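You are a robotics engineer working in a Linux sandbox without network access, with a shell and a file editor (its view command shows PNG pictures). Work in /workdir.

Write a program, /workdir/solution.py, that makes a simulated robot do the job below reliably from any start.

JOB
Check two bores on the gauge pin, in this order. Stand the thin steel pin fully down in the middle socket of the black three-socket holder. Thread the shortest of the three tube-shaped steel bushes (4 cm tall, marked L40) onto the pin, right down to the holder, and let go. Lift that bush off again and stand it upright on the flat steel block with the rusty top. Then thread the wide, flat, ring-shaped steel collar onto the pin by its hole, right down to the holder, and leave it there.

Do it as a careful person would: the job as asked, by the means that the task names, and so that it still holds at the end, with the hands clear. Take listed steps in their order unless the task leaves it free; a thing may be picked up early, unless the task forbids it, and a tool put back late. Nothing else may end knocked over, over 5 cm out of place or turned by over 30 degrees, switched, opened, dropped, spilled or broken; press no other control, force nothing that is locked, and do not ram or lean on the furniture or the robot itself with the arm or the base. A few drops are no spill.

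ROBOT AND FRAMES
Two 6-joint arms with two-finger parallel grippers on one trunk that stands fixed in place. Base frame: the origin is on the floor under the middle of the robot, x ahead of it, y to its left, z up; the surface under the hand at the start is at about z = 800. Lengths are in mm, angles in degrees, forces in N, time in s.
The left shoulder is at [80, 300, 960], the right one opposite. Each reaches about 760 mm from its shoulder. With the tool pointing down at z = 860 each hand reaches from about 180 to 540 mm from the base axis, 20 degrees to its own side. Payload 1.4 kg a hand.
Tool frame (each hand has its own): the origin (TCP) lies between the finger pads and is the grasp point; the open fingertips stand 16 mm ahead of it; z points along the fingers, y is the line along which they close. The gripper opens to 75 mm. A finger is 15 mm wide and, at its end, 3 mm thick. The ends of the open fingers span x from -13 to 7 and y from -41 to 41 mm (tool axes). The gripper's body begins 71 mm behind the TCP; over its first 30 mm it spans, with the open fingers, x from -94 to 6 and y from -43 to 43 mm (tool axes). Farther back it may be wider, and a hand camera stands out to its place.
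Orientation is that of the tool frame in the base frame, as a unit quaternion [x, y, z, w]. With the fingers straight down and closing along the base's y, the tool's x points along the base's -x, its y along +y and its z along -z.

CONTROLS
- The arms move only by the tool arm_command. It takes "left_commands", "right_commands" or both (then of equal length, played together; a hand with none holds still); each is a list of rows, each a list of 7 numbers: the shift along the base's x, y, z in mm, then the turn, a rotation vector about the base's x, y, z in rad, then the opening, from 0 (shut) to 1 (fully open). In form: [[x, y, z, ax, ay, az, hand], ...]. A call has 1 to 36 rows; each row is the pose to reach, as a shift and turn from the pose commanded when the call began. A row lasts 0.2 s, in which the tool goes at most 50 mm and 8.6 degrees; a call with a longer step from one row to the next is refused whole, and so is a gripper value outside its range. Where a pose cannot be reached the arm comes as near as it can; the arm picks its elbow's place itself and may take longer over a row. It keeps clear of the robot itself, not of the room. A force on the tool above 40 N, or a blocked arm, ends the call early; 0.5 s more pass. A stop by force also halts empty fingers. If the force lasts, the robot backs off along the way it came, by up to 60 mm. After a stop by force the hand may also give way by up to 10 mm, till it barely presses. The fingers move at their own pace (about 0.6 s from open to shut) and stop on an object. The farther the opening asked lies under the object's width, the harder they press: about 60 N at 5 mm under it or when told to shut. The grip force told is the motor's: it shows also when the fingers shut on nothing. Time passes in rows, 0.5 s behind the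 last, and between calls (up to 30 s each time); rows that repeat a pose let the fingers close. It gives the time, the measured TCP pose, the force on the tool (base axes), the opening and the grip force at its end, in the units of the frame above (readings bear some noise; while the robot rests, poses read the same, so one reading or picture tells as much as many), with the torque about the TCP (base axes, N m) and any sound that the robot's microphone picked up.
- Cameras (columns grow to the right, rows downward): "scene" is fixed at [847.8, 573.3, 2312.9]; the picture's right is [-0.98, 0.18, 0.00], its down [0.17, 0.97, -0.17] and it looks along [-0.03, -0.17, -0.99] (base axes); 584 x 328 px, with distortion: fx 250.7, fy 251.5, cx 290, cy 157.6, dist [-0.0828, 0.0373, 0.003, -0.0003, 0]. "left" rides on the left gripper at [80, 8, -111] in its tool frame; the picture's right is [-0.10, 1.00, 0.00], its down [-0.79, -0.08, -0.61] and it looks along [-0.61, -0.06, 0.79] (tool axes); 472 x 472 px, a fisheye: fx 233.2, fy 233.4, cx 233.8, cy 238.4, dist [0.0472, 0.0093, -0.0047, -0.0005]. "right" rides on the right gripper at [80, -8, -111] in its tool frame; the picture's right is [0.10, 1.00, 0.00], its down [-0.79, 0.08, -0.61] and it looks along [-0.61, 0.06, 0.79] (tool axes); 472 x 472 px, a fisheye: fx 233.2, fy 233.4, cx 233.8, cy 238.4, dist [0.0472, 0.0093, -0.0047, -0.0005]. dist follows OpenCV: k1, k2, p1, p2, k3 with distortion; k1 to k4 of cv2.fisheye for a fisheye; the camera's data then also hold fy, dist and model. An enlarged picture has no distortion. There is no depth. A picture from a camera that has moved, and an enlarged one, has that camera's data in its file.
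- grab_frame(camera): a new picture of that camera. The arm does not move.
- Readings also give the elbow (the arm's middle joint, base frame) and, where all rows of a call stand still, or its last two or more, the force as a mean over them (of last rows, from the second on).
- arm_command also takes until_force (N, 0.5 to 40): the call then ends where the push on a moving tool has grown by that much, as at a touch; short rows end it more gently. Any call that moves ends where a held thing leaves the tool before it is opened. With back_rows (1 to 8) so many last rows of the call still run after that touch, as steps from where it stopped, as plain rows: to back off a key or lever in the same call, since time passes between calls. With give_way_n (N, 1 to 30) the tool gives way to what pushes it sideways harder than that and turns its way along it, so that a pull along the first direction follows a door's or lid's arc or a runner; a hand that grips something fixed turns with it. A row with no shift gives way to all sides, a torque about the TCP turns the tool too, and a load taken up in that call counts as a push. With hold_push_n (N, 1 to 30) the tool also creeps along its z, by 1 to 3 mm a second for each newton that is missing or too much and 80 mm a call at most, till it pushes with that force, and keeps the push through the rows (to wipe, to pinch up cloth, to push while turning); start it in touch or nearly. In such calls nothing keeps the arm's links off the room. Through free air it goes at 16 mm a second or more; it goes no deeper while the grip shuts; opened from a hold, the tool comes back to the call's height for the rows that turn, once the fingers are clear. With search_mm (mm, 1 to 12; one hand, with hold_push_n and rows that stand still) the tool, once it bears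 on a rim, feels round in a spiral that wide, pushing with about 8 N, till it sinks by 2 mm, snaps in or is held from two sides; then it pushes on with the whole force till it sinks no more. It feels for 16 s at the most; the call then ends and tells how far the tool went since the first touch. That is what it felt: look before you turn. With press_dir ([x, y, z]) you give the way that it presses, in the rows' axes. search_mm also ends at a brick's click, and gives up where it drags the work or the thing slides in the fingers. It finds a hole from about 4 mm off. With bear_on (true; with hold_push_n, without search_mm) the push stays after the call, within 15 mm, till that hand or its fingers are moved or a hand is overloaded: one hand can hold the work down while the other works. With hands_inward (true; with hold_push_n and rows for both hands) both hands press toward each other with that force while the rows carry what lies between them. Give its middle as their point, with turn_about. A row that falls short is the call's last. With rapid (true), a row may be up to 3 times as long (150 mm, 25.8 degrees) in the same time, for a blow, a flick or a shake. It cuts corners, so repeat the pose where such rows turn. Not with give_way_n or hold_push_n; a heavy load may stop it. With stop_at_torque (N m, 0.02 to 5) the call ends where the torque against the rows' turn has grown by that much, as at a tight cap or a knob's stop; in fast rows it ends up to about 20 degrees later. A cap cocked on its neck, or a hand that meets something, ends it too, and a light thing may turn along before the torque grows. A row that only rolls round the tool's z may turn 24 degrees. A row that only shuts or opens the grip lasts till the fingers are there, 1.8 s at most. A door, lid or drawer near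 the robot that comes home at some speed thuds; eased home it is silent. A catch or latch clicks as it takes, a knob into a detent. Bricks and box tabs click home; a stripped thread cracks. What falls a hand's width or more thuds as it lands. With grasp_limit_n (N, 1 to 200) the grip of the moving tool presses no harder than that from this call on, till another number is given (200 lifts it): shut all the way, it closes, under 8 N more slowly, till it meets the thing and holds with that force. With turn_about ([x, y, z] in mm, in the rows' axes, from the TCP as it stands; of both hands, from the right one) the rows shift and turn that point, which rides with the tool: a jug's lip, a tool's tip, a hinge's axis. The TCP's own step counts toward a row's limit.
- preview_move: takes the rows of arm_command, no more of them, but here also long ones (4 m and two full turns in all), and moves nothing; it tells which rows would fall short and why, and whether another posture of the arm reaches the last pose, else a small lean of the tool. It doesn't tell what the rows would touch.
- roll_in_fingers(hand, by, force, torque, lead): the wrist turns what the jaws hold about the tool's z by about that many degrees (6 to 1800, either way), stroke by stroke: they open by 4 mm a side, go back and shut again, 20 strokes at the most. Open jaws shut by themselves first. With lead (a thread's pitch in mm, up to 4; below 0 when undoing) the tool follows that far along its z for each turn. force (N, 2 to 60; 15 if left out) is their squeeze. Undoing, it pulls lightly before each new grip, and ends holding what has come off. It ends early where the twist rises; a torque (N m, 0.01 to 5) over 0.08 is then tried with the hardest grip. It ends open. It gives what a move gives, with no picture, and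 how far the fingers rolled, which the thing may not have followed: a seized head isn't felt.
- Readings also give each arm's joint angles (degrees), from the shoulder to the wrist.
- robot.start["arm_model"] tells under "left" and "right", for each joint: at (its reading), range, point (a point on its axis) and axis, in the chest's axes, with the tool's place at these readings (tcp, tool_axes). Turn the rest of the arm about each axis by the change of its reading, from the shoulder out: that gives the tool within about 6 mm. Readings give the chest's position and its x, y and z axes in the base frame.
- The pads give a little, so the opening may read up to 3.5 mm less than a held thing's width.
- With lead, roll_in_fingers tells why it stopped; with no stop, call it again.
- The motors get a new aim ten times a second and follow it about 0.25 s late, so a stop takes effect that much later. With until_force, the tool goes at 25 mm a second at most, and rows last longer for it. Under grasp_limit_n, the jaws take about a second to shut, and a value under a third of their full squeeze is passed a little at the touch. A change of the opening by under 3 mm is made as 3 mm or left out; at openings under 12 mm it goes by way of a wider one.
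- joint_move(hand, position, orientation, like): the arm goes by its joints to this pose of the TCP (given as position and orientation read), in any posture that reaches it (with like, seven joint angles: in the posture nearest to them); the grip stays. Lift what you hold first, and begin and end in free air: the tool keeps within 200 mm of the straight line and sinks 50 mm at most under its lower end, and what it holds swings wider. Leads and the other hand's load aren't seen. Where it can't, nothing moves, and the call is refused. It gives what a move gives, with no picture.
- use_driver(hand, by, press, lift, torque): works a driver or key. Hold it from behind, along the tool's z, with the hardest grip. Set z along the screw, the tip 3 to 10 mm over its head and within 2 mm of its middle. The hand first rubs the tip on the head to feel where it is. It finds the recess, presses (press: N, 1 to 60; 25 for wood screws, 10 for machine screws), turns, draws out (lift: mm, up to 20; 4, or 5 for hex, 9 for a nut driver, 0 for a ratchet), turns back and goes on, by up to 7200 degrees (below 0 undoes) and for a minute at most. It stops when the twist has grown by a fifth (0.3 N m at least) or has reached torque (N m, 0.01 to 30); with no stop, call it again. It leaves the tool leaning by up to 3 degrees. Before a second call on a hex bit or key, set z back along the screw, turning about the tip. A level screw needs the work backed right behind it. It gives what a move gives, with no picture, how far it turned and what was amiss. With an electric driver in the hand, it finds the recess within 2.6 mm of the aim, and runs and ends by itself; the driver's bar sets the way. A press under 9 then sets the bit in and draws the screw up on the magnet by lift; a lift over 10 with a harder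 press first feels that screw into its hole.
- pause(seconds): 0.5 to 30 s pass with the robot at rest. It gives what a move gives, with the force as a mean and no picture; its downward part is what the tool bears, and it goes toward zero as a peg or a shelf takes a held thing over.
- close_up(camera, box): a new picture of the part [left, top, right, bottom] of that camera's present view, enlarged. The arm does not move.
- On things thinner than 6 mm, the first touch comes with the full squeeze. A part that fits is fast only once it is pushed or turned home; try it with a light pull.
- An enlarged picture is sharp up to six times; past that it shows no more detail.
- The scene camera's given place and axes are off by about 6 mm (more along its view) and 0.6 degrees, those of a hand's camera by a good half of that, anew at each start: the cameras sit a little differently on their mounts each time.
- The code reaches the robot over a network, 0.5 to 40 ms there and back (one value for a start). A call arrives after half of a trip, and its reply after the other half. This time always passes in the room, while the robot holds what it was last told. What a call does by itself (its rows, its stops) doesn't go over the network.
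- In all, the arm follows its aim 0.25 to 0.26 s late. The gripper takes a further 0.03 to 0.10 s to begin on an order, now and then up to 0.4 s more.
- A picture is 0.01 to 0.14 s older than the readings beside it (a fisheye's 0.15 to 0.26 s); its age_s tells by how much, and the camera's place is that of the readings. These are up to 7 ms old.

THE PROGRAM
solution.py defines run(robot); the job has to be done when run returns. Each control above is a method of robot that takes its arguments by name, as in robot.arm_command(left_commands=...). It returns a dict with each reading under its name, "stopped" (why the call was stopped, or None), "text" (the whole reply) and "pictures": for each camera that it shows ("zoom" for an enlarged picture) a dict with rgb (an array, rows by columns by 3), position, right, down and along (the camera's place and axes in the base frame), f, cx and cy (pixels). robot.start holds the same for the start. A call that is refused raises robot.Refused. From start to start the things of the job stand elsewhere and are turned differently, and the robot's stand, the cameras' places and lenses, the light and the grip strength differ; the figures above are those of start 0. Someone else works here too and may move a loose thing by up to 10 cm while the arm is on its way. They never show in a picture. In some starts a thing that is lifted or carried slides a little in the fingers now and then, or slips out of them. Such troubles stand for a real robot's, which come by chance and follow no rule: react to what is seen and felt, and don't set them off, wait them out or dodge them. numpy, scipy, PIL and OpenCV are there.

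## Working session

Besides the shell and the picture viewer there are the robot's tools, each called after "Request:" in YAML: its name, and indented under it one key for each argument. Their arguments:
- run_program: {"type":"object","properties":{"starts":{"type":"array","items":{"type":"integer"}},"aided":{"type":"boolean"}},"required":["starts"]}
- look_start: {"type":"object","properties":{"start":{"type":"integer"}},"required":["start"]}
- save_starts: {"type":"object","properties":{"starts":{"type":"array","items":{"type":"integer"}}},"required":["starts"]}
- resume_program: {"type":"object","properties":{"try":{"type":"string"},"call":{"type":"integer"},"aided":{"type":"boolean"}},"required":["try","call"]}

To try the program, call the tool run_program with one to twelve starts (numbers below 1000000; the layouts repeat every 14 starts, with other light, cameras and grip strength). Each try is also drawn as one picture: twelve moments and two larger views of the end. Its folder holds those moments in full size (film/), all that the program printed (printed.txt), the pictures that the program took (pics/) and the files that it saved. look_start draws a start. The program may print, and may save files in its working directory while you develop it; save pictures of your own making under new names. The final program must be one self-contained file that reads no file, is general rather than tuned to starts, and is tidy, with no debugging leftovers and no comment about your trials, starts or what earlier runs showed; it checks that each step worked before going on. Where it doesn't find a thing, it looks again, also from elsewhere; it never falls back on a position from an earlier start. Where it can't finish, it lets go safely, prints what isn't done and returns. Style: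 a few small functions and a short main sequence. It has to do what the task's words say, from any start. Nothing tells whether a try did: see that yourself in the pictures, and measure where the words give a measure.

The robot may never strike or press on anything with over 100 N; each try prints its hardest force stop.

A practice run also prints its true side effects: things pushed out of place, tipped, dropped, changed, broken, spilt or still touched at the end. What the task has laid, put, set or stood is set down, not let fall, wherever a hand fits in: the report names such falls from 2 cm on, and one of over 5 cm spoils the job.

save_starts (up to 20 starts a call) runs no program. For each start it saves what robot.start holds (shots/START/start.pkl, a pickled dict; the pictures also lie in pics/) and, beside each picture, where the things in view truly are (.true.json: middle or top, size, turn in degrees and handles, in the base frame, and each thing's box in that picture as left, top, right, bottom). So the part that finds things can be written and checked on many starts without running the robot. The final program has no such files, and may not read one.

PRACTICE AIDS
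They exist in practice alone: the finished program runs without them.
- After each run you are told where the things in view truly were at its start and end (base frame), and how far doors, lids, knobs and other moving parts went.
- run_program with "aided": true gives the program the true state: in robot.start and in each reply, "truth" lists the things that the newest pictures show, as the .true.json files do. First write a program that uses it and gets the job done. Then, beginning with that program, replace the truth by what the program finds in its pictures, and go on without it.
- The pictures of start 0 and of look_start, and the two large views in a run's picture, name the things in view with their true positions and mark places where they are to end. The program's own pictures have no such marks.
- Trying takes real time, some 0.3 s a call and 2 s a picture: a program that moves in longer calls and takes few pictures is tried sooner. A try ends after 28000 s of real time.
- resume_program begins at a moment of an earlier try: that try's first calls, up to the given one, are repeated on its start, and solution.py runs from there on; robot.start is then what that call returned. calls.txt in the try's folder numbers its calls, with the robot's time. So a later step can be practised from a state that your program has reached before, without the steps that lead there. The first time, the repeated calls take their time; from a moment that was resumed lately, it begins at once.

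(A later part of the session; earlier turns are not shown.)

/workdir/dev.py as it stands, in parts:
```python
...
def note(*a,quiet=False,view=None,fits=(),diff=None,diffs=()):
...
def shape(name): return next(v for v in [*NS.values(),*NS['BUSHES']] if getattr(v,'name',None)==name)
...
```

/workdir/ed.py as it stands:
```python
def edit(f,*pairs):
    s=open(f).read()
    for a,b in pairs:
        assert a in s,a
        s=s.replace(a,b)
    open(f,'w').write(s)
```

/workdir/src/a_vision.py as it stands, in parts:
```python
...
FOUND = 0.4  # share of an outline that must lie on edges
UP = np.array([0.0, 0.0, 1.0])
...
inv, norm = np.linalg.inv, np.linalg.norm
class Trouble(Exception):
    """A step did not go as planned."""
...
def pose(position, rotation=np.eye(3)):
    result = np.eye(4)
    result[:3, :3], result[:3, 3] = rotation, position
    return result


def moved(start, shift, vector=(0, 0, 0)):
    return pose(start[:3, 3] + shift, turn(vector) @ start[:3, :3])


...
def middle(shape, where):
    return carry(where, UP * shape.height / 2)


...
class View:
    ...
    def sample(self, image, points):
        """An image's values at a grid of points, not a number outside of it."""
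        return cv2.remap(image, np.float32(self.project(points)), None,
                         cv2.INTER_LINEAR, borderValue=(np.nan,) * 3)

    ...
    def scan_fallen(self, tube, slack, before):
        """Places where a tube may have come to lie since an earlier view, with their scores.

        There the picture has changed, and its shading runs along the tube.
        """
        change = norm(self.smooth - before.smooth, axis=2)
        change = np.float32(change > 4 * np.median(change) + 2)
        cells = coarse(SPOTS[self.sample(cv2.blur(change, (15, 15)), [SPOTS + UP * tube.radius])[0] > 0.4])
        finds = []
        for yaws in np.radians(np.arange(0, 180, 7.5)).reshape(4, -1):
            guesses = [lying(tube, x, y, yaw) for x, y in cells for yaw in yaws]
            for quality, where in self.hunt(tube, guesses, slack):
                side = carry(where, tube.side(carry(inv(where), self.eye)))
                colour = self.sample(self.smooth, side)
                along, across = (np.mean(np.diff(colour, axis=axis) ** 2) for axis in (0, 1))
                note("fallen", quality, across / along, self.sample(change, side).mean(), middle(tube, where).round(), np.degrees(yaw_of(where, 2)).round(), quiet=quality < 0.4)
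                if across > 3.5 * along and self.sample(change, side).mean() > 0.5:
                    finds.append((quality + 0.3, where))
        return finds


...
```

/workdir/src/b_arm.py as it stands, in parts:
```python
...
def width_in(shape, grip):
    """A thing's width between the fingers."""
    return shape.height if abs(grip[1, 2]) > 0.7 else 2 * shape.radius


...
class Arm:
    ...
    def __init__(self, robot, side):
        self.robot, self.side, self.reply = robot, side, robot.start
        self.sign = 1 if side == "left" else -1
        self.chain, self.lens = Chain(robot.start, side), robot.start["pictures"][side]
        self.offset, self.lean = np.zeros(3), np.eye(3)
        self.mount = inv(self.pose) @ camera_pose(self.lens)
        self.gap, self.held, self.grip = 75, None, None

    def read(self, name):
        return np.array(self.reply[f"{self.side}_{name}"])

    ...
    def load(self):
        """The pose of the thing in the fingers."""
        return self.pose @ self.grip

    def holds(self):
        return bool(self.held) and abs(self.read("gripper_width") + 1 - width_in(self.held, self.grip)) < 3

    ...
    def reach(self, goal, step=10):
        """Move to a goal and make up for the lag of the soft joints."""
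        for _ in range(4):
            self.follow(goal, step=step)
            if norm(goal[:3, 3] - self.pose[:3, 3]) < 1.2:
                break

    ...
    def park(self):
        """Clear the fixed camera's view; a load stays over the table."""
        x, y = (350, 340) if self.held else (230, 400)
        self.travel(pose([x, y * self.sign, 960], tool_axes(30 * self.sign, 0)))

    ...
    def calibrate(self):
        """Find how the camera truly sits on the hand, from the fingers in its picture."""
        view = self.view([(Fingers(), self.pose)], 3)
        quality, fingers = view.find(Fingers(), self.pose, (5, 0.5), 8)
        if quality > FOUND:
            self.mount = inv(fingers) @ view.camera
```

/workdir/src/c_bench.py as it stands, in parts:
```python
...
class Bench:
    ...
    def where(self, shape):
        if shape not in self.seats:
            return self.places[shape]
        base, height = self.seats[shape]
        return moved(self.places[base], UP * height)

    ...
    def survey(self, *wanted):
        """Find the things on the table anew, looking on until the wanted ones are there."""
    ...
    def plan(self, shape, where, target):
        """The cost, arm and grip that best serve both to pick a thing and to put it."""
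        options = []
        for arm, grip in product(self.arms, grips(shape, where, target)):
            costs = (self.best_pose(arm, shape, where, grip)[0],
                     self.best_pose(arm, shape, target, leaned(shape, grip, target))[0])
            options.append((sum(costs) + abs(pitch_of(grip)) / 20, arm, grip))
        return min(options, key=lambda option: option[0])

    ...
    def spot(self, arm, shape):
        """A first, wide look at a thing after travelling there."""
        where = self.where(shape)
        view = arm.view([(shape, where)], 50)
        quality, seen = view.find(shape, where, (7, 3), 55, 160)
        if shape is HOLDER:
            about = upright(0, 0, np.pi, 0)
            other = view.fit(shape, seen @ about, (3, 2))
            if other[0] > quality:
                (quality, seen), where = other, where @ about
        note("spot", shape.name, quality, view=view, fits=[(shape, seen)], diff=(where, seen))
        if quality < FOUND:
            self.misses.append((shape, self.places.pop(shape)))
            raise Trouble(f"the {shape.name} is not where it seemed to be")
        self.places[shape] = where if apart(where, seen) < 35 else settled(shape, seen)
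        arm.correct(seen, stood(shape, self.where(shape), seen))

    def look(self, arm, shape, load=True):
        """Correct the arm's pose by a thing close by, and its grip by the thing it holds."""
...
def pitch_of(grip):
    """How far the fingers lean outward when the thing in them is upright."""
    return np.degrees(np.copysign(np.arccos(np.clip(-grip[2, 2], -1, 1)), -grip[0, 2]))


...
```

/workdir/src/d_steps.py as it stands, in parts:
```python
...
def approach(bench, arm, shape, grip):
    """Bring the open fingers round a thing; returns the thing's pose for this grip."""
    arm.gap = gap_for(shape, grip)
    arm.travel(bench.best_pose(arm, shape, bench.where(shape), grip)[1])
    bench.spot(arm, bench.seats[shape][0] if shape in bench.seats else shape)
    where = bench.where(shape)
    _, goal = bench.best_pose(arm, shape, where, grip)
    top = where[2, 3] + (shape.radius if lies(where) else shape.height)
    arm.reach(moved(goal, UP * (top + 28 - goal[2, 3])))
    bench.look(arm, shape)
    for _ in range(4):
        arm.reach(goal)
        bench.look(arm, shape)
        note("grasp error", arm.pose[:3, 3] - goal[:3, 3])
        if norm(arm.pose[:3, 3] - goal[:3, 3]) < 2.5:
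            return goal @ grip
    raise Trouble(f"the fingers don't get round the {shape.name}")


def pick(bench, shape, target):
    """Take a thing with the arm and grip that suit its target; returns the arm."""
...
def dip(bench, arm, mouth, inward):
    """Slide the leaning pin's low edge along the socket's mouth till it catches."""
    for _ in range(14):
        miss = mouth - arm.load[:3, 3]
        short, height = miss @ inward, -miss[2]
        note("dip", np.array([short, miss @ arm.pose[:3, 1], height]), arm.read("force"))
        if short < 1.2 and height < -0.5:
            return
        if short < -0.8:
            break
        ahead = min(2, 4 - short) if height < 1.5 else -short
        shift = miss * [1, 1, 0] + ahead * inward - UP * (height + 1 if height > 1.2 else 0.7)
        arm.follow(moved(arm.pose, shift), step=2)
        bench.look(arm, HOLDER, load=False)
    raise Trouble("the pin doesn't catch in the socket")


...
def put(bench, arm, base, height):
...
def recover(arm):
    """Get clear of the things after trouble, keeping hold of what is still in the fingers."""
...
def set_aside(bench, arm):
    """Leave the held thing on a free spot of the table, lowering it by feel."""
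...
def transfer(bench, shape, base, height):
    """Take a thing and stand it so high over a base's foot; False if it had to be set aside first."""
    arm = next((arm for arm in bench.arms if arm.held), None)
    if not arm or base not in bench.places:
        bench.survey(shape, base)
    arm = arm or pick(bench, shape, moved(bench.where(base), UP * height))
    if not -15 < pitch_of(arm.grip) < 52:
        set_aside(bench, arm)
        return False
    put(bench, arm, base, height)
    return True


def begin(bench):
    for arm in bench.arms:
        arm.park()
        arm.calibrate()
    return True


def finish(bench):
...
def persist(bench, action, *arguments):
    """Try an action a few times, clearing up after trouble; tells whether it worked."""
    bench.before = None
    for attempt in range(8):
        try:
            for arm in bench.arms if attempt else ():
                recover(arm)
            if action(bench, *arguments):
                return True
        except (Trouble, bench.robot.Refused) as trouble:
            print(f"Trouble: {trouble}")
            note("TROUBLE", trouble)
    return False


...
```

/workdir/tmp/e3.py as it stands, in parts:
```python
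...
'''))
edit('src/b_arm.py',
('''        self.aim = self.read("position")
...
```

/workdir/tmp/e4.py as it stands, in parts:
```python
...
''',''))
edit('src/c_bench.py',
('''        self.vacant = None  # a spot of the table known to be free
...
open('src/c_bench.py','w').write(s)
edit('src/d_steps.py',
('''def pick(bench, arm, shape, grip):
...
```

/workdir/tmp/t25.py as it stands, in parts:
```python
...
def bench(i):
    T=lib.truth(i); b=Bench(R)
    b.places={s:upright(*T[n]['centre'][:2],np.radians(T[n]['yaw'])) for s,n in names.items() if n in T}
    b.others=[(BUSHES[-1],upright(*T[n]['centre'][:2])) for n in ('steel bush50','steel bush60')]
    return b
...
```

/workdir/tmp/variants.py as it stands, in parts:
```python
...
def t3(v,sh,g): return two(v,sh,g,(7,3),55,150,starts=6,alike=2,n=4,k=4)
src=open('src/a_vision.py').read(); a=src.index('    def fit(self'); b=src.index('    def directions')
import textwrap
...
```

```bash
cd /workdir && cat tmp/brief.sh; cat tmp/wrapper.py; cat tmp/wrapper_drop.py; grep -n -E "dip|TROUBLE|plan|sink|lower" runs/029_start21/notes.txt | cut -c1-220 | sed -n 1,90p
```

```text
#!/bin/bash
# brief notes of a run between two call numbers
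awk -v a=${2:-0} -v b=${3:-9999} '{n=substr($1,2)+0; if(n>=a&&n<=b) print}' runs/$1*/notes.txt | grep -v -E "\] (fallen|lower|dip|sink|total|rise|aside)" | sed -E "s/'(holder|block|collar|bush L40)': \[[-0-9., ]*\],? ?//g; s/\"stub's flange\": \[[-0-9., ]*\],? ?//; s/\} \[\[.*/}/; s/ +/ /g; s/; the commanded.*//" | cut -c1-120
import sys; sys.path.insert(0,'/workdir')
import dev,time
NS=dev.load()
def run(robot):
    R=dev.Rec(robot); t=time.time()
    try: NS['run'](R)
    finally: R.save(); print(round(time.time()-t),dev.STATE['n'])
import sys; sys.path.insert(0,'/workdir')
import dev,time,numpy as np
NS=dev.load()
real=NS['put']; todo=[]
def put(bench,arm,base,height):
    if arm.held in todo:
        todo.remove(arm.held)
        rng=np.random.default_rng(int(abs(arm.read('position')[0])*10))
        v=arm.pose[:3,1]*-0.35+np.cross(arm.pose[:3,1],[0,0,1])*rng.uniform(-.5,.5)
        if arm.held is NS['BUSH']: v=v/np.linalg.norm(v)*1.2
        arm.follow(NS['moved'](arm.pose,[0,0,-45 if arm.held is NS['PIN'] else -15],v)); arm.jaws(75); arm.rest()
        raise NS['Trouble']('test drop')
    real(bench,arm,base,height)
NS['put']=put
def run(robot):
    todo[:]=[NS['PIN'],NS['BUSH']]; NS['STEPS'][2:]=[]
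    R=dev.Rec(robot); t=time.time()
    try: NS['run'](R)
    finally: R.save(); print(round(time.time()-t),dev.STATE['n'])
2:[18 12s] plan pin left 2.97 pitch 30.00 [437.  47. 806.] False
8:[31 41s] TROUBLE test drop
19:[48 53s] plan pin left 25.63 pitch -50.00 [550. 120. 800.] False
50:[98 126s] plan pin left 24.23 pitch -50.00 [550. 120. 800.] False
54:[105 148s] TROUBLE lost sight of the pin
67:[122 164s] plan pin left 27.42 pitch -50.00 [550. 120. 800.] False
69:[125 178s] TROUBLE the pin is not where it seemed to be
82:[141 189s] plan pin left 2.77 pitch 30.00 [437.  47. 806.] False
92:[162 223s] lower [-2.97  2.41 68.03] [-8.03  5.03] [ 3.  -2.8 -0.5]
94:[164 226s] lower [ 0.12  0.23 63.58] [-8.79  5.55] [ 0.7 -0.6  0.2]
96:[166 228s] lower [ 1.03 -0.37 58.14] [-9.21  5.91] [-0.3  0.   1.7]
98:[168 229s] lower [-0.76  0.76 48.28] [-8.28  5.4 ] [-1.2 -0.4 -0.4]
100:[170 231s] lower [ 0.06 -0.78 37.71] [-7.81  5.26] [ 1.  -1.1  0.9]
102:[172 233s] lower [-0.41 -0.87 26.3 ] [-8.06  5.78] [ 1.1 -1.3  1.2]
104:[174 235s] lower [-0.51 -0.7  17.82] [-7.93  5.74] [ 0.3 -0.6  1.5]
106:[176 236s] lower [-0.34 -0.76  7.16] [-8.12  5.86] [ 0.4 -0.3  0.3]
108:[178 238s] lower [0.47 0.28 2.05] [-7.97  5.32] [0.4 0.3 0.9]
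110:[180 240s] lower [ 1.58 -0.78 -0.64] [-8.44  5.67] [ 1.  -1.1  1.8]
111:[180 240s] dip [ 6.25 -0.23  0.06] [ 1.  -1.1  1.8]
113:[182 242s] dip [ 6.36  0.12 -0.01] [ 3.4 -1.8  0.5]
115:[184 243s] dip [ 5.25  0.22 -0.12] [ 3.4 -2.1  0.4]
117:[186 245s] dip [ 1.27  0.34 -2.35] [ 3.  -2.1 -0.2]
119:[188 246s] dip [ 1.28  0.35 -2.35] [ 3.3 -3.1 -0.1]
121:[190 248s] dip [ 1.31  0.36 -2.37] [ 4.2 -2.6  0.1]
123:[192 249s] dip [ 1.26  0.35 -2.26] [ 5.8 -3.4  0.2]
125:[194 251s] dip [ 1.3   0.32 -2.32] [ 3.8 -2.4 -0.2]
127:[196 252s] dip [ 1.29  0.36 -2.26] [ 3.5 -3.2  0.1]
129:[198 254s] dip [ 1.27  0.34 -2.23] [ 4.  -2.9  0.6]
131:[200 255s] dip [ 1.29  0.33 -2.21] [ 4.2 -4.1  0.5]
133:[202 257s] dip [ 1.34  0.36 -2.26] [ 2.4 -3.9 -0.3]
135:[204 258s] dip [ 1.32  0.33 -2.26] [ 3.  -4.2  1.7]
137:[206 260s] dip [ 1.31  0.33 -2.28] [ 2.5 -3.6 -0.2]
139:[208 261s] TROUBLE the pin doesn't catch in the socket
142:[216 269s] TROUBLE the holder is not where it seemed to be
148:[238 293s] lower [-4.76  4.8  64.29] [-8.24  2.69] [-0.1  0.5  0.4]
150:[240 296s] lower [ 1.41  0.98 54.01] [-9.53  2.1 ] [ 0.1 -0.2  1.5]
152:[242 298s] lower [-0.55  0.99 44.53] [-9.7   2.03] [0.8 1.  0.3]
154:[244 300s] lower [ 0.11  0.17 34.84] [-9.89  2.18] [ 0.2 -0.5  1.2]
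156:[246 302s] lower [ 0.15 -0.61 23.81] [-9.43  2.19] [-1.1  0.8 -0.6]
158:[248 303s] lower [-0.07 -0.54 15.46] [-9.52  2.35] [ 0.2 -0.3  1.1]
160:[250 305s] lower [ 0.6  -0.17  4.61] [-9.47  2.24] [-0.5 -0.1  0.6]
162:[252 306s] lower [-0.45  0.67  0.87] [-9.54  2.16] [0.2 1.  1.8]
163:[252 306s] dip [ 3.91 -0.56  1.57] [0.2 1.  1.8]
165:[254 308s] dip [5.31 0.16 0.25] [ 0.5 -0.9  1.8]
167:[256 310s] dip [5.34 0.28 0.26] [ 2.4 -1.1  2.3]
169:[258 311s] dip [5.32 0.28 0.31] [ 4.1 -2.8  0.9]
171:[260 313s] dip [2.6  0.16 0.04] [ 2.8 -1.6  0.6]
173:[262 314s] dip [ 0.66  0.28 -2.06] [ 3.9 -2.2 -0.6]
175:[264 317s] sink [ 0.15 -0.25 -7.83] [ 0.34 -0.24] [-1.1  2.1 -1. ]
177:[266 319s] sink [ 0.45 -0.39 -8.48] [ 0.18 -0.16] [ 0.  -0.7  1.9]
179:[268 320s] sink [  0.16  -0.32 -15.83] [0.13 0.09] [-0.2 -0.7  0.1]
181:[270 322s] sink [  0.28  -0.29 -20.17] [0.18 0.13] [ 0.4 -0.3  1.4]
183:[272 324s] sink [  0.35  -0.3  -24.1 ] [0.07 0.17] [ 0.9 -1.1  3.6]
186:[288 336s] plan bush L40 right 4.15 pitch 40.00 [387.  76. 830.] False
193:[305 369s] TROUBLE test drop
220:[324 386s] plan bush L40 right 19.17 pitch -50.00 [ 550. -150.  800.] False
260:[379 461s] plan bush L40 right 2.75 pitch 30.00 [387.  76. 830.] False
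271:[402 500s] lower [ 9.33 -7.89 76.01] [-1.21 -1.07] [-3.6 -3.2 -4.3]
273:[404 504s] lower [ 2.65 -0.18 66.2 ] [-0.19 -0.08] [-4.  -4.8 -3.2]
275:[406 506s] lower [ 0.88  0.87 59.54] [-0.05 -0.12] [ 0.8  1.  -1.3]
277:[408 508s] lower [ 0.16  0.44 50.23] [-0.22 -0.22] [1.  0.  0.1]
279:[410 509s] lower [-0.06  0.23 41.15] [0.26 0.28] [ 0.9 -0.2 -0.7]
281:[412 511s] lower [-0.22  0.01 35.24] [0.2  0.18] [ 1.3  1.2 -0.7]
283:[414 512s] lower [-0.63 -0.38 31.74] [0.25 0.11] [ 0.7  0.5 -1.1]
285:[416 514s] lower [-0.21  0.06 20.89] [ 0.15 -0.22] [ 0.2  0.1 -0.6]
287:[418 516s] lower [0.2  0.56 9.15] [ 0.32 -0.33] [ 0.2  0.  -0.3]
289:[420 517s] lower [ 0.89 -0.31  0.05] [ 0.14 -0.28] [ 0.1 -1.1 -0.1]
```

```bash
cd /workdir && for d in runs/02[0-9]_*; do echo -n "$(basename $d): "; grep -E "\] (dip|TROUBLE the pin)" $d/notes.txt 2>/dev/null | sed -E 's/.*dip \[ *([-0-9.e]+) +([-0-9.e]+) +([-0-9.e]+) *\].*/(\1,\3)/' | tr '\n' ' ' | cut -c1-260; echo; done
```

```text
020_start42: (5.92,0.24) (6.02,0.26) (5.02,-0.08) (4.54,-0.18) (1.,-2.66) 

020_start43: (4.27,1.16) (3.18,-0.15) (1.03,-2.68) 

020_start47: (5.81,0.56) (5.76,0.53) (3.2,0.15) (0.5,-2.27) 

020_start48: (5.66,0.4) (5.82,0.51) (5.94,0.43) (4.03,0.15) (0.82,-2.65) 

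021_start46: (1.48,1.01) (2.09,0.8) (0.84,-2.73) 

021_start49: (4.1,0.72) (4.,0.38) (3.79,0.37) (0.61,-2.69) 

022_start50: 
022_start51: 
023_start46: (3.78,-2.4) (0.25,-2.08) [99 120s] TROUBLE the pin doesn't go down its socket (4.73,-3.25) (1.44,-3.08) (-2.59,-3.43) [148 160s] TROUBLE the pin doesn't go down its socket (4.55,-2.1) (0.16,-2.4) [194 199s] TROUBLE the pin doesn't go down its socket 

023_start47: (3.5,0.88) (1.67,0.39) (0.32,-2.37) 

024_start46: [126 200s] TROUBLE the pin is not where it seemed to be [143 232s] TROUBLE the pin is not where it seemed to be [160 264s] TROUBLE the pin is not where it seemed to be [181 307s] TROUBLE the pin is not where it seemed to be 

024_start51: (4.86,2.43) (4.77,0.35) (4.89,0.32) (4.95,0.32) (4.87,0.36) (4.48,0.29) (0.64,-3.31) 

025_start52: (5.35,2.64) (5.8,0.5) (5.9,0.42) (5.94,0.44) (5.81,0.45) (4.13,0.26) (0.6,-2.66) 

025_start53: (3.67,-0.11) (3.69,-0.12) (3.73,-0.09) (3.66,-0.07) (3.56,-0.03) (0.88,-2.91) 

025_start54: (4.84,2.01) (4.54,0.) (4.54,0.05) (4.59,0.04) (4.55,0.08) (4.48,0.05) (1.01,-3.03) 

025_start55: (3.62,2.26) (3.68,0.14) (3.38,-0.33) (3.34,-0.34) (2.83,-0.38) (1.05,-3.1) 

025_start57: (4.33,2.05) (3.79,-0.06) (4.04,-0.13) (4.05,-0.25) (3.62,-0.32) (0.97,-3.4) 

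025_start58: (4.02,0.75) (4.04,0.61) (3.25,0.05) (0.62,-2.67) 

025_start62: (2.83,1.14) (2.25,-0.23) (2.31,-0.28) (0.99,-3.16) 

025_start65: (5.06,1.57) (5.05,0.11) (5.05,0.14) (5.05,0.1) (4.98,0.18) (4.71,0.23) (1.04,-2.81) 

026_start51: 
027_start51: 
028_start51: 
029_start0: 
029_start1: [136 190s] TROUBLE the pin is not where it seemed to be (2.5,1.45) (2.54,-0.1) (0.65,-2.41) 

029_start21: [125 178s] TROUBLE the pin is not where it seemed to be (6.25,0.06) (6.36,-0.01) (5.25,-0.12) (1.27,-2.35) (1.28,-2.35) (1.31,-2.37) (1.26,-2.26) (1.3,-2.32) (1.29,-2.26) (1.27,-2.23) (1.29,-2.21) (1.34,-2.26) (1.32,-2.26) (1.31,-2.28) [208 261s] TROUBLE the p

029_start24: [153 236s] TROUBLE the pin is not where it seemed to be [193 306s] TROUBLE the pin is not where it seemed to be 
```

```bash
cd /workdir && for r in 029_start0 029_start1 029_start24; do echo "== $r"; tmp/brief.sh $r 30 400 | grep -v -E "\] (look|grip|width|seat|lengths)" | cut -c1-130 | head -48; done
```

```text
== 029_start0
[32 42s] TROUBLE test drop
[47 54s] survey {'pin': [531.0, 185.0, 'lying'], }
[47 54s] plan pin left 18.95 pitch -45.00 [505. 135. 800.] False
[50 70s] spot pin 0.54 d[ 3.3 -0.3 14.3] r[ 0.9 -1.9 -3.5]
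[60 80s] grasp error [4.6 5.31 3.05]
[65 84s] grasp error [4.09 5.06 2.47]
[70 88s] grasp error [4.12 4.14 2.29]
[75 92s] grasp error [4.17 3.73 2.1 ]
[75 92s] TROUBLE the fingers don't get round the pin
[89 104s] survey {'pin': [489.0, 155.0, 'lying'], }
[89 104s] plan pin left 5.87 pitch -90.00 [495. 120. 808.] True
[92 123s] spot pin 0.54 d[ -6.9 -19.4 0.4] r[0.1 1.8 0. ]
[97 129s] wider pin 0.40 0.41 d[-0.8 -1.2 1.4] r[0.2 0.2 0.2]
[102 134s] wider pin 0.41 0.41 d[ 0.2 0.2 -0.2] r[0.1 0.1 0.2]
[102 134s] grasp error [-1.51 0.09 2.07]
[107 138s] wider pin 0.41 0.41 d[ 0.8 0.4 -0.6] r[0.2 0.2 0.4]
[107 138s] grasp error [ 1.32 -1.27 -1.14]
[141 177s] survey {'pin': [477.0, 109.0, 'lying'], }
[141 177s] plan pin left 18.75 pitch -45.00 [490. 150. 800.] False
[145 194s] spot pin 0.66 d[ -1.3 -14. 7.7] r[-2.3 3. -3.3]
[154 203s] grasp error [2.48 1.42 3.42]
[159 206s] grasp error [ 2.54 -2.4 2.31]
[164 210s] grasp error [ 2.07 -0.21 2.27]
[169 214s] grasp error [ 2.26 -0.62 2.43]
[169 214s] TROUBLE the fingers don't get round the pin
[184 228s] survey {'pin': [392.0, 32.0, 'lying'], }
[184 228s] plan pin left 6.86 pitch -90.00 [480. 150. 808.] True
[187 250s] spot pin 0.81 d[-12.8 -5.7 31.5] r[ 3.1 -8.6 -1.2]
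[197 260s] grasp error [-13.53 -6.35 6.11]
[202 264s] grasp error [-2.85 -8.34 0.58]
[207 268s] grasp error [ 3.72 -5.14 0.19]
[212 272s] grasp error [ 3.51 -5.04 0.33]
[212 272s] TROUBLE the fingers don't get round the pin
[226 284s] survey {'pin': [447.0, 102.0, 'lying'], }
[226 284s] plan pin left 9.85 pitch -90.00 [445. 180. 808.] True
[229 303s] spot pin 0.57 d[ -4.6 -16.3 3.2] r[-2.9 -0.2 2.7]
[234 309s] wider pin 0.36 0.37 d[-2. 0.3 3. ] r[-0.2 8.9 1.4]
[234 309s] lost pin 0.36 d[8.8 0.2 5.4] r[ 2.4 -5.4 -2.2]
[234 309s] TROUBLE lost sight of the pin
[248 321s] survey {'pin': [382.0, 57.0, 'lying']}
[248 321s] plan pin left 7.83 pitch -90.00 [480. 150. 808.] True
[251 340s] spot pin 0.81 d[-10.4 -20.8 34.7] r[-0.5 -1.2 -1.5]
[258 347s] grasp error [-10.87 -14.56 10.4 ]
[260 348s] grasp error [-1.72 -8.73 1.89]
[265 352s] grasp error [-11.05 1.76 -0.98]
[270 356s] grasp error [10.12 -0.79 -1.94]
[270 356s] TROUBLE the fingers don't get round the pin
[284 368s] survey {'pin': [366.0, 110.0, 'lying'], }
== 029_start1
[33 44s] TROUBLE test drop
[49 56s] survey {'pin': [544.0, 216.0, 'lying'], }
[49 56s] plan pin left 19.87 pitch -45.00 [520. 180. 800.] False
[52 73s] spot pin 0.83 d[-11.5 0.5 -0.1] r[ 0.7 -0.9 -2. ]
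[60 81s] grasp error [ 1.44 -0.43 0.5 ]
[98 129s] survey {'pin': [350.0, 130.0, 'lying'], }
[98 129s] plan pin left 12.45 pitch -90.00 [535. 154. 808.] True
[101 147s] spot pin 0.83 d[-20.1 0.2 32.3] r[-0.4 -7. -0.1]
[111 156s] grasp error [-18.89 -3.15 10.7 ]
[116 160s] grasp error [ 1.23 -0.61 0.78]
[117 162s] TROUBLE missed the pin
[133 175s] survey {'pin': [297.0, 369.0, 'lying']}
[133 175s] plan pin left 18.13 pitch -45.00 [520. 180. 800.] False
[136 190s] spot pin 0.18 d[-36.1 -25.9 5.7] r[0.4 1.3 0.2]
[136 190s] TROUBLE the pin is not where it seemed to be
[150 201s] survey {'pin': [521.0, 186.0], }
[150 201s] plan pin left 3.23 pitch 20.00 [387. 123. 806.] False
[153 217s] spot pin 0.67 d[-11.5 0.9 -0.4] r[0.7 0.8 2.1]
[161 224s] grasp error [-0.49 -1.11 1.7 ]
[167 232s] spot holder 0.92 d[-0.4 -2.1 1.7] r[-0.3 0.2 -1.8]
[213 273s] survey {}
[213 273s] plan bush L40 right 3.02 pitch 30.00 [384. 126. 830.] False
[216 286s] spot bush L40 0.60 d[-8.7 8. -0.2] r[-0.3 -0.4 3.1]
[221 292s] grasp error [ 0.76 -0.09 0.68]
[227 301s] TROUBLE test drop
[242 315s] survey {'bush L40': [281.0, -256.0, 'lying'], }
[242 315s] plan bush L40 left 21.68 pitch -45.00 [520. 180. 800.] False
[245 332s] spot bush L40 0.76 d[-19.4 -10.8 7.9] r[-1.9 -0.7 -0. ]
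[250 337s] wider bush L40 0.50 0.50 d[ 0.8 -0.3 -0.2] r[ 0.4 -0.2 0. ]
[255 341s] wider bush L40 0.51 0.50 d[-0.1 0. 0. ] r[-2.9 0.9 -0. ]
[255 341s] grasp error [ 0.03 4.61 45.61]
[260 345s] wider bush L40 0.50 0.50 d[ 0.6 -0.2 -0.1] r[ 3.2 -1.1 0. ]
[260 345s] grasp error [-0.51 4.69 45.74]
[265 348s] wider bush L40 0.50 0.49 d[ 0.5 -0.2 -0.1] r[ 3.2 -1.1 0.1]
[265 348s] grasp error [-0.87 4.73 45.79]
[270 352s] wider bush L40 0.49 0.48 d[-1. 0.4 0.2] r[ 1.9 -0.4 -0.1]
[270 352s] grasp error [-0.9 4.6 45.7]
[270 352s] TROUBLE the fingers don't get round the bush L40
[285 367s] survey {'bush L40': [281.0, -256.0, 'lying'], }
[285 367s] plan bush L40 left 21.49 pitch -45.00 [520. 180. 800.] False
[289 388s] spot bush L40 0.77 d[-19.7 -11.6 8.3] r[ 2.7 -2.2 0.3]
[299 397s] grasp error [-0.32 1.41 55.63]
[304 400s] grasp error [-0.4 1.43 55.32]
[309 403s] grasp error [-0.61 1.53 55.11]
[314 406s] grasp error [-0.45 1.44 54.77]
[314 406s] TROUBLE the fingers don't get round the bush L40
[329 420s] survey {'bush L40': [280.0, -256.0, 'lying'], }
[329 420s] plan bush L40 left 19.74 pitch -45.00 [520. 180. 800.] False
== 029_start24
[30 43s] TROUBLE test drop
[43 55s] survey {'pin': [505.0, 109.0, 'lying'], }
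[43 55s] plan pin left 21.20 pitch -45.00 [490. 90. 800.] False
[46 70s] spot pin 0.79 d[ -4. -10.6 2.8] r[ 2.5 -4.2 1. ]
[51 76s] wider pin 0.26 0.27 d[-0.6 0.8 0.2] r[ 0.1 0.1 -0.1]
[51 76s] lost pin 0.26 d[-1.9 0.3 0.8] r[-0.4 -0.3 -1.4]
[51 76s] TROUBLE lost sight of the pin
[63 89s] survey {'pin': [526.0, 58.0, 'lying'], }
[63 89s] plan pin left 20.85 pitch -45.00 [490. 90. 800.] False
[67 106s] spot pin 0.77 d[-15.5 -26.5 1.9] r[-1.3 1.5 1.6]
[76 115s] grasp error [-1.13 -0.11 0.85]
[85 133s] TROUBLE the left arm was stopped: stopped in row 9 (left hand): the held thing left the tool
[98 146s] survey {'pin': [488.0, 106.0, 'lying'], }
[98 146s] plan pin left 21.35 pitch -45.00 [490. 90. 800.] False
[101 160s] spot pin 0.77 d[-13.1 -25.1 3.4] r[-3.2 1.8 1.6]
[107 166s] grasp error [-0.05 -2.88 0.57]
[112 170s] grasp error [ 1.54 -2.06 0.38]
[117 174s] grasp error [ 0.7 -0.88 0.45]
[150 218s] survey {'pin': [504.0, 158.0, 'lying'], }
[150 218s] plan pin left 8.98 pitch -90.00 [495. 60. 808.] True
[153 236s] spot pin 0.25 d[ 6.1 -29.7 18.8] r[-8.3 -8. 0.7]
[153 236s] TROUBLE the pin is not where it seemed to be
[165 248s] survey {'pin': [462.0, 79.0, 'lying'], }
[165 248s] plan pin left 5.08 pitch -60.00 [505. 79. 808.] True
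[168 268s] spot pin 0.41 d[ 1.7 -6.3 3.9] r[ 1.2 -1. -4.3]
[173 274s] wider pin 0.45 0.46 d[ 1.8 2.4 -2.5] r[-3.6 1.2 -0.1]
[178 278s] wider pin 0.38 0.36 d[-1.1 -0.7 0.7] r[ 1.3 -1. -1.2]
[178 278s] lost pin 0.38 d[-0.7 0.7 -0.4] r[-0.1 0. -0.6]
[178 278s] TROUBLE lost sight of the pin
[190 292s] survey {'pin': [326.0, 331.0, 'lying'], }
[190 292s] plan pin left 16.90 pitch -45.00 [490. 105. 800.] False
[193 306s] spot pin 0.36 d[-24.4 0.7 -14.6] r[1.9 7.8 6.1]
[193 306s] TROUBLE the pin is not where it seemed to be
[205 317s] survey {'pin': [479.0, 101.0]}
[205 317s] plan pin left 2.30 pitch 20.00 [379. 22. 806.] False
[208 332s] spot pin 0.61 d[ -9.6 -19.5 0.1] r[-0.4 0.9 1.8]
[216 340s] grasp error [-0.4 -2.23 -1.33]
[221 344s] grasp error [-0.4 0.86 -1.4 ]
[223 347s] TROUBLE the left arm was stopped: stopped in row 8 (left hand): the held thing left the tool
[226 350s] TROUBLE can't see the pin in the fingers
```

```bash
cd /workdir && grep -h "\] fallen" runs/029_start{0,1,21,24}/notes.txt | awk '{ if ($5>3.5 && $6>0.5) print }' | cut -c1-100 | head -70
```

```text
[47 54s] fallen 0.41 49.40 0.75 [455. 162. 809.] 89.00
[47 54s] fallen 0.62 61.28 0.96 [511. 206. 806.] 131.00
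[47 54s] fallen 0.47 55.04 0.75 [454. 161. 809.] 91.00
[47 54s] fallen 0.47 55.38 0.75 [454. 161. 810.] 91.00
[47 54s] fallen 0.45 62.63 0.74 [454. 113. 808.] 91.00
[47 54s] fallen 0.64 63.43 0.97 [511. 207. 808.] 132.00
[47 54s] fallen 0.46 14.66 0.99 [516. 219. 805.] 136.00
[47 54s] fallen 0.57 10.30 0.94 [521. 217. 807.] 133.00
[89 104s] fallen 0.43 18.00 0.86 [463. 170. 804.] 128.00
[89 104s] fallen 0.44 17.71 0.86 [463. 170. 804.] 128.00
[89 104s] fallen 0.43 23.52 0.82 [435. 157. 808.] 101.00
[89 104s] fallen 0.43 24.11 0.82 [435. 157. 808.] 101.00
[89 104s] fallen 0.52 64.11 0.93 [468. 176. 808.] 135.00
[89 104s] fallen 0.56 72.10 0.93 [467. 175. 809.] 137.00
[141 177s] fallen 0.57 22.36 0.99 [471. 138. 815.] 102.00
[141 177s] fallen 0.56 17.80 0.98 [470. 137. 810.] 105.00
[141 177s] fallen 0.48 14.21 0.65 [421. 153. 807.] 103.00
[184 228s] fallen 0.55 28.47 0.98 [438. 130. 813.] 106.00
[184 228s] fallen 0.55 28.26 0.98 [438. 130. 813.] 106.00
[184 228s] fallen 0.53 8.34 0.95 [409. 155. 807.] 112.00
[184 228s] fallen 0.62 25.78 0.97 [423. 122. 808.] 114.00
[184 228s] fallen 0.41 5.48 0.96 [381.  59. 807.] 113.00
[184 228s] fallen 0.50 7.19 0.92 [436.  88. 807.] 112.00
[226 284s] fallen 0.55 26.11 0.98 [439. 131. 814.] 106.00
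[226 284s] fallen 0.55 25.86 0.98 [439. 131. 814.] 106.00
[226 284s] fallen 0.56 9.46 0.95 [407. 162. 808.] 112.00
[226 284s] fallen 0.41 5.27 1.00 [373.  79. 809.] 112.00
[248 321s] fallen 0.52 25.88 0.98 [439. 131. 814.] 106.00
[248 321s] fallen 0.52 26.22 0.98 [439. 131. 814.] 106.00
[248 321s] fallen 0.55 8.75 0.95 [406. 161. 806.] 112.00
[248 321s] fallen 0.55 8.71 0.95 [406. 162. 807.] 112.00
[248 321s] fallen 0.41 6.39 1.00 [371.  85. 808.] 112.00
[248 321s] fallen 0.41 6.36 1.00 [371.  85. 809.] 112.00
[284 368s] fallen 0.57 24.65 0.97 [440. 130. 811.] 112.00
[284 368s] fallen 0.57 24.23 0.97 [440. 130. 811.] 112.00
[284 368s] fallen 0.46 10.74 0.93 [406. 162. 807.] 112.00
[49 56s] fallen 0.67 160.34 0.95 [528. 242. 802.] 121.00
[49 56s] fallen 0.55 129.67 0.96 [521. 238. 805.] 120.00
[49 56s] fallen 0.46 19.78 0.92 [534. 236. 810.] 120.00
[150 201s] fallen 0.41 nan nan [263. 411. 807.] 119.00
[242 315s] fallen 0.51 8.93 0.96 [ 262. -251.  815.] 160.00
[242 315s] fallen 0.52 9.05 0.96 [ 262. -250.  816.] 162.00
[285 367s] fallen 0.51 8.90 0.96 [ 262. -250.  817.] 160.00
[285 367s] fallen 0.51 9.12 0.96 [ 262. -250.  818.] 162.00
[329 420s] fallen 0.62 9.05 0.96 [ 262. -249.  818.] 159.00
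[329 420s] fallen 0.53 9.22 0.96 [ 262. -250.  816.] 162.00
[372 472s] fallen 0.61 8.94 0.96 [ 262. -249.  819.] 159.00
[372 472s] fallen 0.53 9.15 0.96 [ 262. -250.  817.] 162.00
[414 522s] fallen 0.52 8.91 0.96 [ 261. -251.  814.] 160.00
[414 522s] fallen 0.51 9.17 0.96 [ 262. -250.  817.] 162.00
[434 563s] fallen 0.52 9.00 0.96 [ 259. -251.  812.] 158.00
[434 563s] fallen 0.53 9.16 0.96 [ 262. -250.  817.] 162.00
[451 590s] fallen 0.51 8.99 0.96 [ 262. -250.  816.] 160.00
[451 590s] fallen 0.52 9.23 0.96 [ 262. -250.  816.] 162.00
[48 53s] fallen 0.59 11.82 0.89 [545. 133. 803.] 17.00
[48 53s] fallen 0.53 13.70 0.91 [545. 136. 807.] 16.00
[48 53s] fallen 0.42 15.79 0.98 [529. 131. 813.] 17.00
[324 386s] fallen 0.65 9.35 0.97 [ 601. -120.  805.] 59.00
[324 386s] fallen 0.65 9.31 0.97 [ 601. -120.  805.] 59.00
[43 55s] fallen 0.47 5.42 0.82 [501. 158. 809.] 8.00
[43 55s] fallen 0.46 5.46 0.82 [500. 157. 809.] 8.00
[43 55s] fallen 0.40 6.39 0.72 [478. 113. 811.] 23.00
[43 55s] fallen 0.42 7.21 0.67 [474. 115. 809.] 13.00
[43 55s] fallen 0.43 5.15 0.82 [541. 210. 808.] 58.00
[43 55s] fallen 0.56 7.06 0.65 [487. 133. 807.] 127.00
[43 55s] fallen 0.43 6.39 0.59 [490. 130. 807.] 127.00
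[43 55s] fallen 0.50 4.16 0.63 [490. 140. 807.] 135.00
[43 55s] fallen 0.52 4.20 0.63 [492. 142. 809.] 141.00
[63 89s] fallen 0.48 4.52 1.00 [521. 181. 812.] 53.00
[63 89s] fallen 0.47 4.81 1.00 [521. 181. 812.] 53.00
```

```bash
cd /workdir && grep -E "^\[(98|133) " runs/029_start1/notes.txt | cut -c1-200; grep -h "\] spot" runs/02[0-5]*/notes.txt | sed -E 's/.*spot (.*) ([0-9.]+) d\[ *([-0-9.]+) +([-0-9.]+) +([-0-9.]+) *\].*/\1|\2|\3|\4|\5/' | python3 -c "
import sys,numpy as np,collections
D=collections.defaultdict(list)
for l in sys.stdin:
    p=l.strip().split('|')
    if len(p)==5: D[p[0]].append(list(map(float,p[1:])))
for k,v in D.items():
    v=np.array(v); print(k,len(v),'q',np.percentile(v[:,0],[0,5,25,50]).round(2),'dz',np.percentile(v[:,3],[0,2,50,98,100]).round(1))
"
```

```text
[98 129s] fallen 0.62 36.34 0.00 [544.  78. 808.] 12.00
[98 129s] fallen 0.42 5.74 0.07 [299. 427. 809.] 25.00
[98 129s] fallen 0.43 0.04 0.35 [383. 178. 807.] -1.00
[98 129s] fallen 0.43 0.24 0.45 [379.  65. 809.] -1.00
[98 129s] fallen 0.46 0.18 0.47 [373.  65. 808.] -1.00
[98 129s] fallen 0.41 4.90 0.07 [299. 427. 809.] 26.00
[98 129s] fallen 0.43 0.04 0.35 [383. 178. 807.] -0.00
[98 129s] fallen 0.42 1.59 0.44 [369. 166. 809.] 87.00
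[98 129s] fallen 0.43 2.41 0.55 [367.  88. 807.] 88.00
[98 129s] fallen 0.44 2.39 0.55 [367.  88. 808.] 88.00
[98 129s] fallen 0.44 3.53 0.00 [636. 260. 809.] 89.00
[98 129s] fallen 0.44 12.09 0.00 [636. 187. 806.] 90.00
[98 129s] fallen 0.47 5.97 0.41 [402. 165. 807.] 88.00
[98 129s] fallen 0.49 2.19 0.16 [395. 158. 808.] 89.00
[98 129s] fallen 0.46 2.63 0.39 [370. 160. 811.] 89.00
[98 129s] fallen 0.46 2.29 0.55 [367.  87. 806.] 89.00
[98 129s] survey {'holder': [386.0, 127.0], 'block': [557.0, 36.0], 'bush L40': [469.0, -27.0], 'collar': [442.0, -101.0], 'pin': [350.0, 130.0, 'lying'], "stub's flange": [575.0, 296.0]} [[610.0, -10
[98 129s] plan pin left 12.45 pitch -90.00 [535. 154. 808.] True
[133 175s] fallen 0.44 1.31 0.82 [268. 363. 806.] 31.00
[133 175s] fallen 0.67 33.19 0.00 [544.  78. 806.] 11.00
[133 175s] fallen 0.49 1.57 0.86 [268. 360. 802.] 33.00
[133 175s] fallen 0.42 0.03 0.28 [384. 175. 810.] -1.00
[133 175s] fallen 0.44 0.17 0.52 [374.  62. 808.] -2.00
[133 175s] fallen 0.44 0.17 0.52 [374.  62. 808.] -1.00
[133 175s] fallen 0.42 0.04 0.27 [377. 175. 809.] -1.00
[133 175s] fallen 0.47 2.28 0.15 [397. 156. 810.] 88.00
[133 175s] fallen 0.45 2.69 0.33 [370. 156. 809.] 87.00
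[133 175s] fallen 0.41 1.12 0.80 [266. 366. 807.] 43.00
[133 175s] fallen 0.43 2.40 0.50 [368.  85. 809.] 87.00
[133 175s] fallen 0.44 3.01 0.00 [636. 262. 809.] 89.00
[133 175s] fallen 0.44 12.47 0.00 [636. 188. 807.] 90.00
[133 175s] fallen 0.52 1.15 0.82 [273. 388. 811.] 120.00
[133 175s] fallen 0.49 2.22 0.15 [397. 155. 809.] 89.00
[133 175s] fallen 0.45 1.24 0.83 [274. 389. 812.] 125.00
[133 175s] fallen 0.43 1.70 0.22 [397. 162. 809.] 89.00
[133 175s] fallen 0.48 2.65 0.32 [371. 156. 812.] 89.00
[133 175s] fallen 0.44 2.10 0.25 [394.  83. 807.] 88.00
[133 175s] fallen 0.46 2.31 0.51 [368.  84. 806.] 89.00
[133 175s] fallen 0.40 0.17 0.51 [377.  61. 807.] 176.00
[133 175s] survey {'holder': [387.0, 123.0], 'block': [557.0, 36.0], 'bush L40': [469.0, -27.0], 'collar': [442.0, -100.0], "stub's flange": [575.0, 296.0], 'pin': [297.0, 369.0, 'lying']} [[610.0, -1
[133 175s] plan pin left 18.13 pitch -45.00 [520. 180. 800.] False
pin 33 q [0.26 0.33 0.61 0.72] dz [-13.1 -10.9  -1.5  18.4  20. ]
holder 65 q [0.42 0.61 0.75 0.8 ] dz [-7.1 -5.6  1.8  6.9 13.4]
bush L40 21 q [0.59 0.6  0.65 0.67] dz [-10.7  -8.4   1.9   8.1   9.9]
block 20 q [0.25 0.49 0.64 0.78] dz [-12.8 -12.2   0.1  19.   29.1]
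collar 14 q [0.59 0.6  0.62 0.68] dz [-6.3 -6.2 -3.3  6.4  7.2]
```

```bash
cd /workdir && cp -r src tmp/src_v4 && cat ed.py && python - <<'E'
from ed import edit
edit('src/a_vision.py','''                if across > 3.5 * along and self.sample(change, side).mean() > 0.5:
                    finds.append((quality + 0.3, where))''','''                if quality > FOUND and across > 3.5 * along and self.sample(change, side).mean() > 0.5:
                    finds.append((quality + 0.2, where))''')
edit('src/c_bench.py','''        if quality < FOUND:
            self.misses.append((shape, self.places.pop(shape)))''','''        if quality < FOUND or abs(middle(shape, seen) - middle(shape, where))[2] > 25:
            self.misses.append((shape, self.places.pop(shape)))''')
edit('src/c_bench.py','''            options.append((sum(costs) + abs(pitch_of(grip)) / 20, arm, grip))''','''            options.append((sum(costs) + abs(pitch_of(grip)) / 20 + 8 * arm.failures, arm, grip))''')
edit('src/b_arm.py','''        self.gap, self.held, self.grip = 75, None, None
''','''        self.gap, self.held, self.grip = 75, None, None
        self.failures = 0  # how often it did not get at a thing
''')
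edit('src/b_arm.py','''        return bool(self.held) and abs(self.read("gripper_width") + 1 - width_in(self.held, self.grip)) < 3''','''        """Whether the fingers stand as far apart as the thing in them is wide."""
        return abs(self.read("gripper_width") + 1 - width_in(self.held, self.grip)) < 3''')
edit('src/d_steps.py','''    for _ in range(4):
        arm.reach(goal)
        bench.look(arm, shape)
        note("grasp error", arm.pose[:3, 3] - goal[:3, 3])
        if norm(arm.pose[:3, 3] - goal[:3, 3]) < 2.5:
            return goal @ grip
    raise''','''    for allowed in (20, 6, 4, 0):
        arm.reach(goal)
        bench.look(arm, shape)
        miss = norm(arm.pose[:3, 3] - goal[:3, 3])
        note("grasp error", arm.pose[:3, 3] - goal[:3, 3])
        if miss < 2.5:
            return goal @ grip
        if miss > allowed:
            break
    arm.failures += 1
    raise''')
edit('src/d_steps.py','''    for _ in range(14):
        miss = mouth - arm.load[:3, 3]''','''    offset = arm.offset  # it changes as far as the holder is dragged along
    for _ in range(14):
        miss = mouth - arm.load[:3, 3]''')
edit('src/d_steps.py','''        if short < 1.2 and height < -0.5:
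            return
        if short < -0.8:
            break''','''        note("drag", arm.offset - offset)
        if height < -0.5 and short < 1 - height / 2:
            return
        if short < -0.8 or norm(arm.offset - offset) > 10:
            break''')
edit('src/d_steps.py','''    """Take a thing and stand it so high over a base's foot; False if it had to be set aside first."""
    arm = next((arm for arm in bench.arms if arm.held), None)
    if not arm or base not in bench.places:
        bench.survey(shape, base)
    arm = arm or pick(bench, shape, moved(bench.where(base), UP * height))
    if not -15 < pitch_of(arm.grip) < 52:
        set_aside(bench, arm)
        return False
    put(bench, arm, base, height)
    return True
''','''    """Take a thing and stand it so high over a base's foot; a poor grip is changed on the table."""
    arm = next((arm for arm in bench.arms if arm.held), None)
    if not arm or base not in bench.places:
        bench.survey(shape, base)
    for _ in range(3):
        arm = arm or pick(bench, shape, moved(bench.where(base), UP * height))
        if -15 < pitch_of(arm.grip) < 52:
            return put(bench, arm, base, height)
        set_aside(bench, arm)
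        arm.park()
        arm = None
    raise Trouble(f"no good grip on the {shape.name}")
''')
edit('src/d_steps.py','''        arm.calibrate()
    return True
''','''        arm.calibrate()
''')
edit('src/d_steps.py','''    for arm in bench.arms:
        if arm.held:
            set_aside(bench, arm)
        arm.park()
    return True
''','''    for arm in bench.arms:
        recover(arm)
        if arm.held:
            set_aside(bench, arm)
        arm.park()
''')
edit('src/d_steps.py','''            if action(bench, *arguments):
                return True
''','''            action(bench, *arguments)
            return True
''')
edit('src/d_steps.py','''    put(bench''','''    put(bench''') if 0 else None
E
grep -h "grasp error" runs/02[0-5]*/notes.txt | sed -E 's/^\[([0-9]+) .*error \[(.*)\]/\1 \2/' | python3 -c "
import sys,numpy as np
seq=[];cur=[]
for l in sys.stdin:
    p=list(map(float,l.split())); e=np.linalg.norm(p[1:]); cur.append(round(e,1))
    if e<2.5 or len(cur)==4: seq.append(cur);cur=[]
print(len(seq),[s for s in seq if len(s)>1])"; grep -n "failures" src/*.py
```

```text
def edit(f,*pairs):
    s=open(f).read()
    for a,b in pairs:
        assert a in s,a
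        s=s.replace(a,b)
    open(f,'w').write(s)
74 [[np.float64(3.9), np.float64(1.9)], [np.float64(8.4), np.float64(2.7), np.float64(1.4)], [np.float64(2.7), np.float64(1.5)], [np.float64(3.1), np.float64(2.7), np.float64(1.8)], [np.float64(3.2), np.float64(1.3)], [np.float64(2.6), np.float64(2.6), np.float64(0.6)], [np.float64(2.5), np.float64(1.0)], [np.float64(9.9), np.float64(10.4), np.float64(11.0), np.float64(11.0)], [np.float64(5.4), np.float64(0.9)], [np.float64(2.7), np.float64(1.6)], [np.float64(3.6), np.float64(5.0), np.float64(1.7)], [np.float64(2.6), np.float64(2.7), np.float64(1.6)], [np.float64(3.0), np.float64(3.2), np.float64(1.0)], [np.float64(3.1), np.float64(1.3)], [np.float64(3.1), np.float64(1.3)], [np.float64(2.7), np.float64(1.5)], [np.float64(2.7), np.float64(1.6)], [np.float64(4.1), np.float64(6.0), np.float64(1.9)], [np.float64(5.0), np.float64(1.2)], [np.float64(3.0), np.float64(1.5)]]Traceback (most recent call last):
  File "<stdin>", line 2, in <module>
  File "/workdir/ed.py", line 3, in edit
    for a,b in pairs:
        ^^^
ValueError: too many values to unpack (expected 2)
```

```bash
cd /workdir && python - <<'E'
from ed import edit as e0
def edit(f,a,b): e0(f,(a,b))
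edit('src/a_vision.py','''                if across > 3.5 * along and self.sample(change, side).mean() > 0.5:
                    finds.append((quality + 0.3, where))''','''                if quality > FOUND and across > 3.5 * along and self.sample(change, side).mean() > 0.5:
                    finds.append((quality + 0.2, where))''')
edit('src/c_bench.py','''        if quality < FOUND:
            self.misses.append((shape, self.places.pop(shape)))''','''        if quality < FOUND or abs(middle(shape, seen) - middle(shape, where))[2] > 25:
            self.misses.append((shape, self.places.pop(shape)))''')
edit('src/c_bench.py','''            options.append((sum(costs) + abs(pitch_of(grip)) / 20, arm, grip))''','''            options.append((sum(costs) + abs(pitch_of(grip)) / 20 + 8 * arm.failures, arm, grip))''')
edit('src/b_arm.py','''        self.gap, self.held, self.grip = 75, None, None
''','''        self.gap, self.held, self.grip = 75, None, None
        self.failures = 0  # how often in this step it did not get at the thing
''')
edit('src/b_arm.py','''        return bool(self.held) and abs(self.read("gripper_width") + 1 - width_in(self.held, self.grip)) < 3''','''        """Whether the fingers stand as far apart as the thing in them is wide."""
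        return abs(self.read("gripper_width") + 1 - width_in(self.held, self.grip)) < 3''')
edit('src/d_steps.py','''    for _ in range(4):
        arm.reach(goal)
        bench.look(arm, shape)
        note("grasp error", arm.pose[:3, 3] - goal[:3, 3])
        if norm(arm.pose[:3, 3] - goal[:3, 3]) < 2.5:
            return goal @ grip
    raise''','''    for allowed in (20, 8, 5, 0):
        arm.reach(goal)
        bench.look(arm, shape)
        miss = norm(arm.pose[:3, 3] - goal[:3, 3])
        note("grasp error", arm.pose[:3, 3] - goal[:3, 3])
        if miss < 2.5:
            return goal @ grip
        if miss > allowed:
            break
    arm.failures += 1
    raise''')
edit('src/d_steps.py','''    for _ in range(14):
        miss = mouth - arm.load[:3, 3]''','''    offset = arm.offset  # it changes as far as the holder is dragged along
    for _ in range(14):
        miss = mouth - arm.load[:3, 3]''')
edit('src/d_steps.py','''        if short < 1.2 and height < -0.5:
            return
        if short < -0.8:
            break''','''        note("drag", arm.offset - offset)
        if height < -0.5 and short < 1 - height / 2:
            return
        if short < -0.8 or norm(arm.offset - offset) > 12:
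            break''')
edit('src/d_steps.py','''    """Take a thing and stand it so high over a base's foot; False if it had to be set aside first."""
    arm = next((arm for arm in bench.arms if arm.held), None)
    if not arm or base not in bench.places:
        bench.survey(shape, base)
    arm = arm or pick(bench, shape, moved(bench.where(base), UP * height))
    if not -15 < pitch_of(arm.grip) < 52:
        set_aside(bench, arm)
        return False
    put(bench, arm, base, height)
    return True
''','''    """Take a thing and stand it so high over a base's foot; a poor grip is changed on the table."""
    arm = next((arm for arm in bench.arms if arm.held), None)
    if not arm or base not in bench.places:
        bench.survey(shape, base)
    for _ in range(3):
        arm = arm or pick(bench, shape, moved(bench.where(base), UP * height))
        if -15 < pitch_of(arm.grip) < 52:
            return put(bench, arm, base, height)
        set_aside(bench, arm)
        arm.park()
        arm = None
    raise Trouble(f"no good grip on the {shape.name}")
''')
edit('src/d_steps.py','''        arm.calibrate()
    return True
''','''        arm.calibrate()
''')
edit('src/d_steps.py','''    for arm in bench.arms:
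        if arm.held:
            set_aside(bench, arm)
        arm.park()
    return True
''','''    for arm in bench.arms:
        recover(arm)
        if arm.held:
            set_aside(bench, arm)
        arm.park()
''')
edit('src/d_steps.py','''            if action(bench, *arguments):
                return True
''','''            action(bench, *arguments)
            return True
''')
edit('src/d_steps.py','''    bench.before = None
    for attempt''','''    bench.before = None
    for arm in bench.arms:
        arm.failures = 0
    for attempt''')
E
cp tmp/wrapper.py solution.py; python -c "import dev; dev.load(); print('ok')"
```

```text
ok
```

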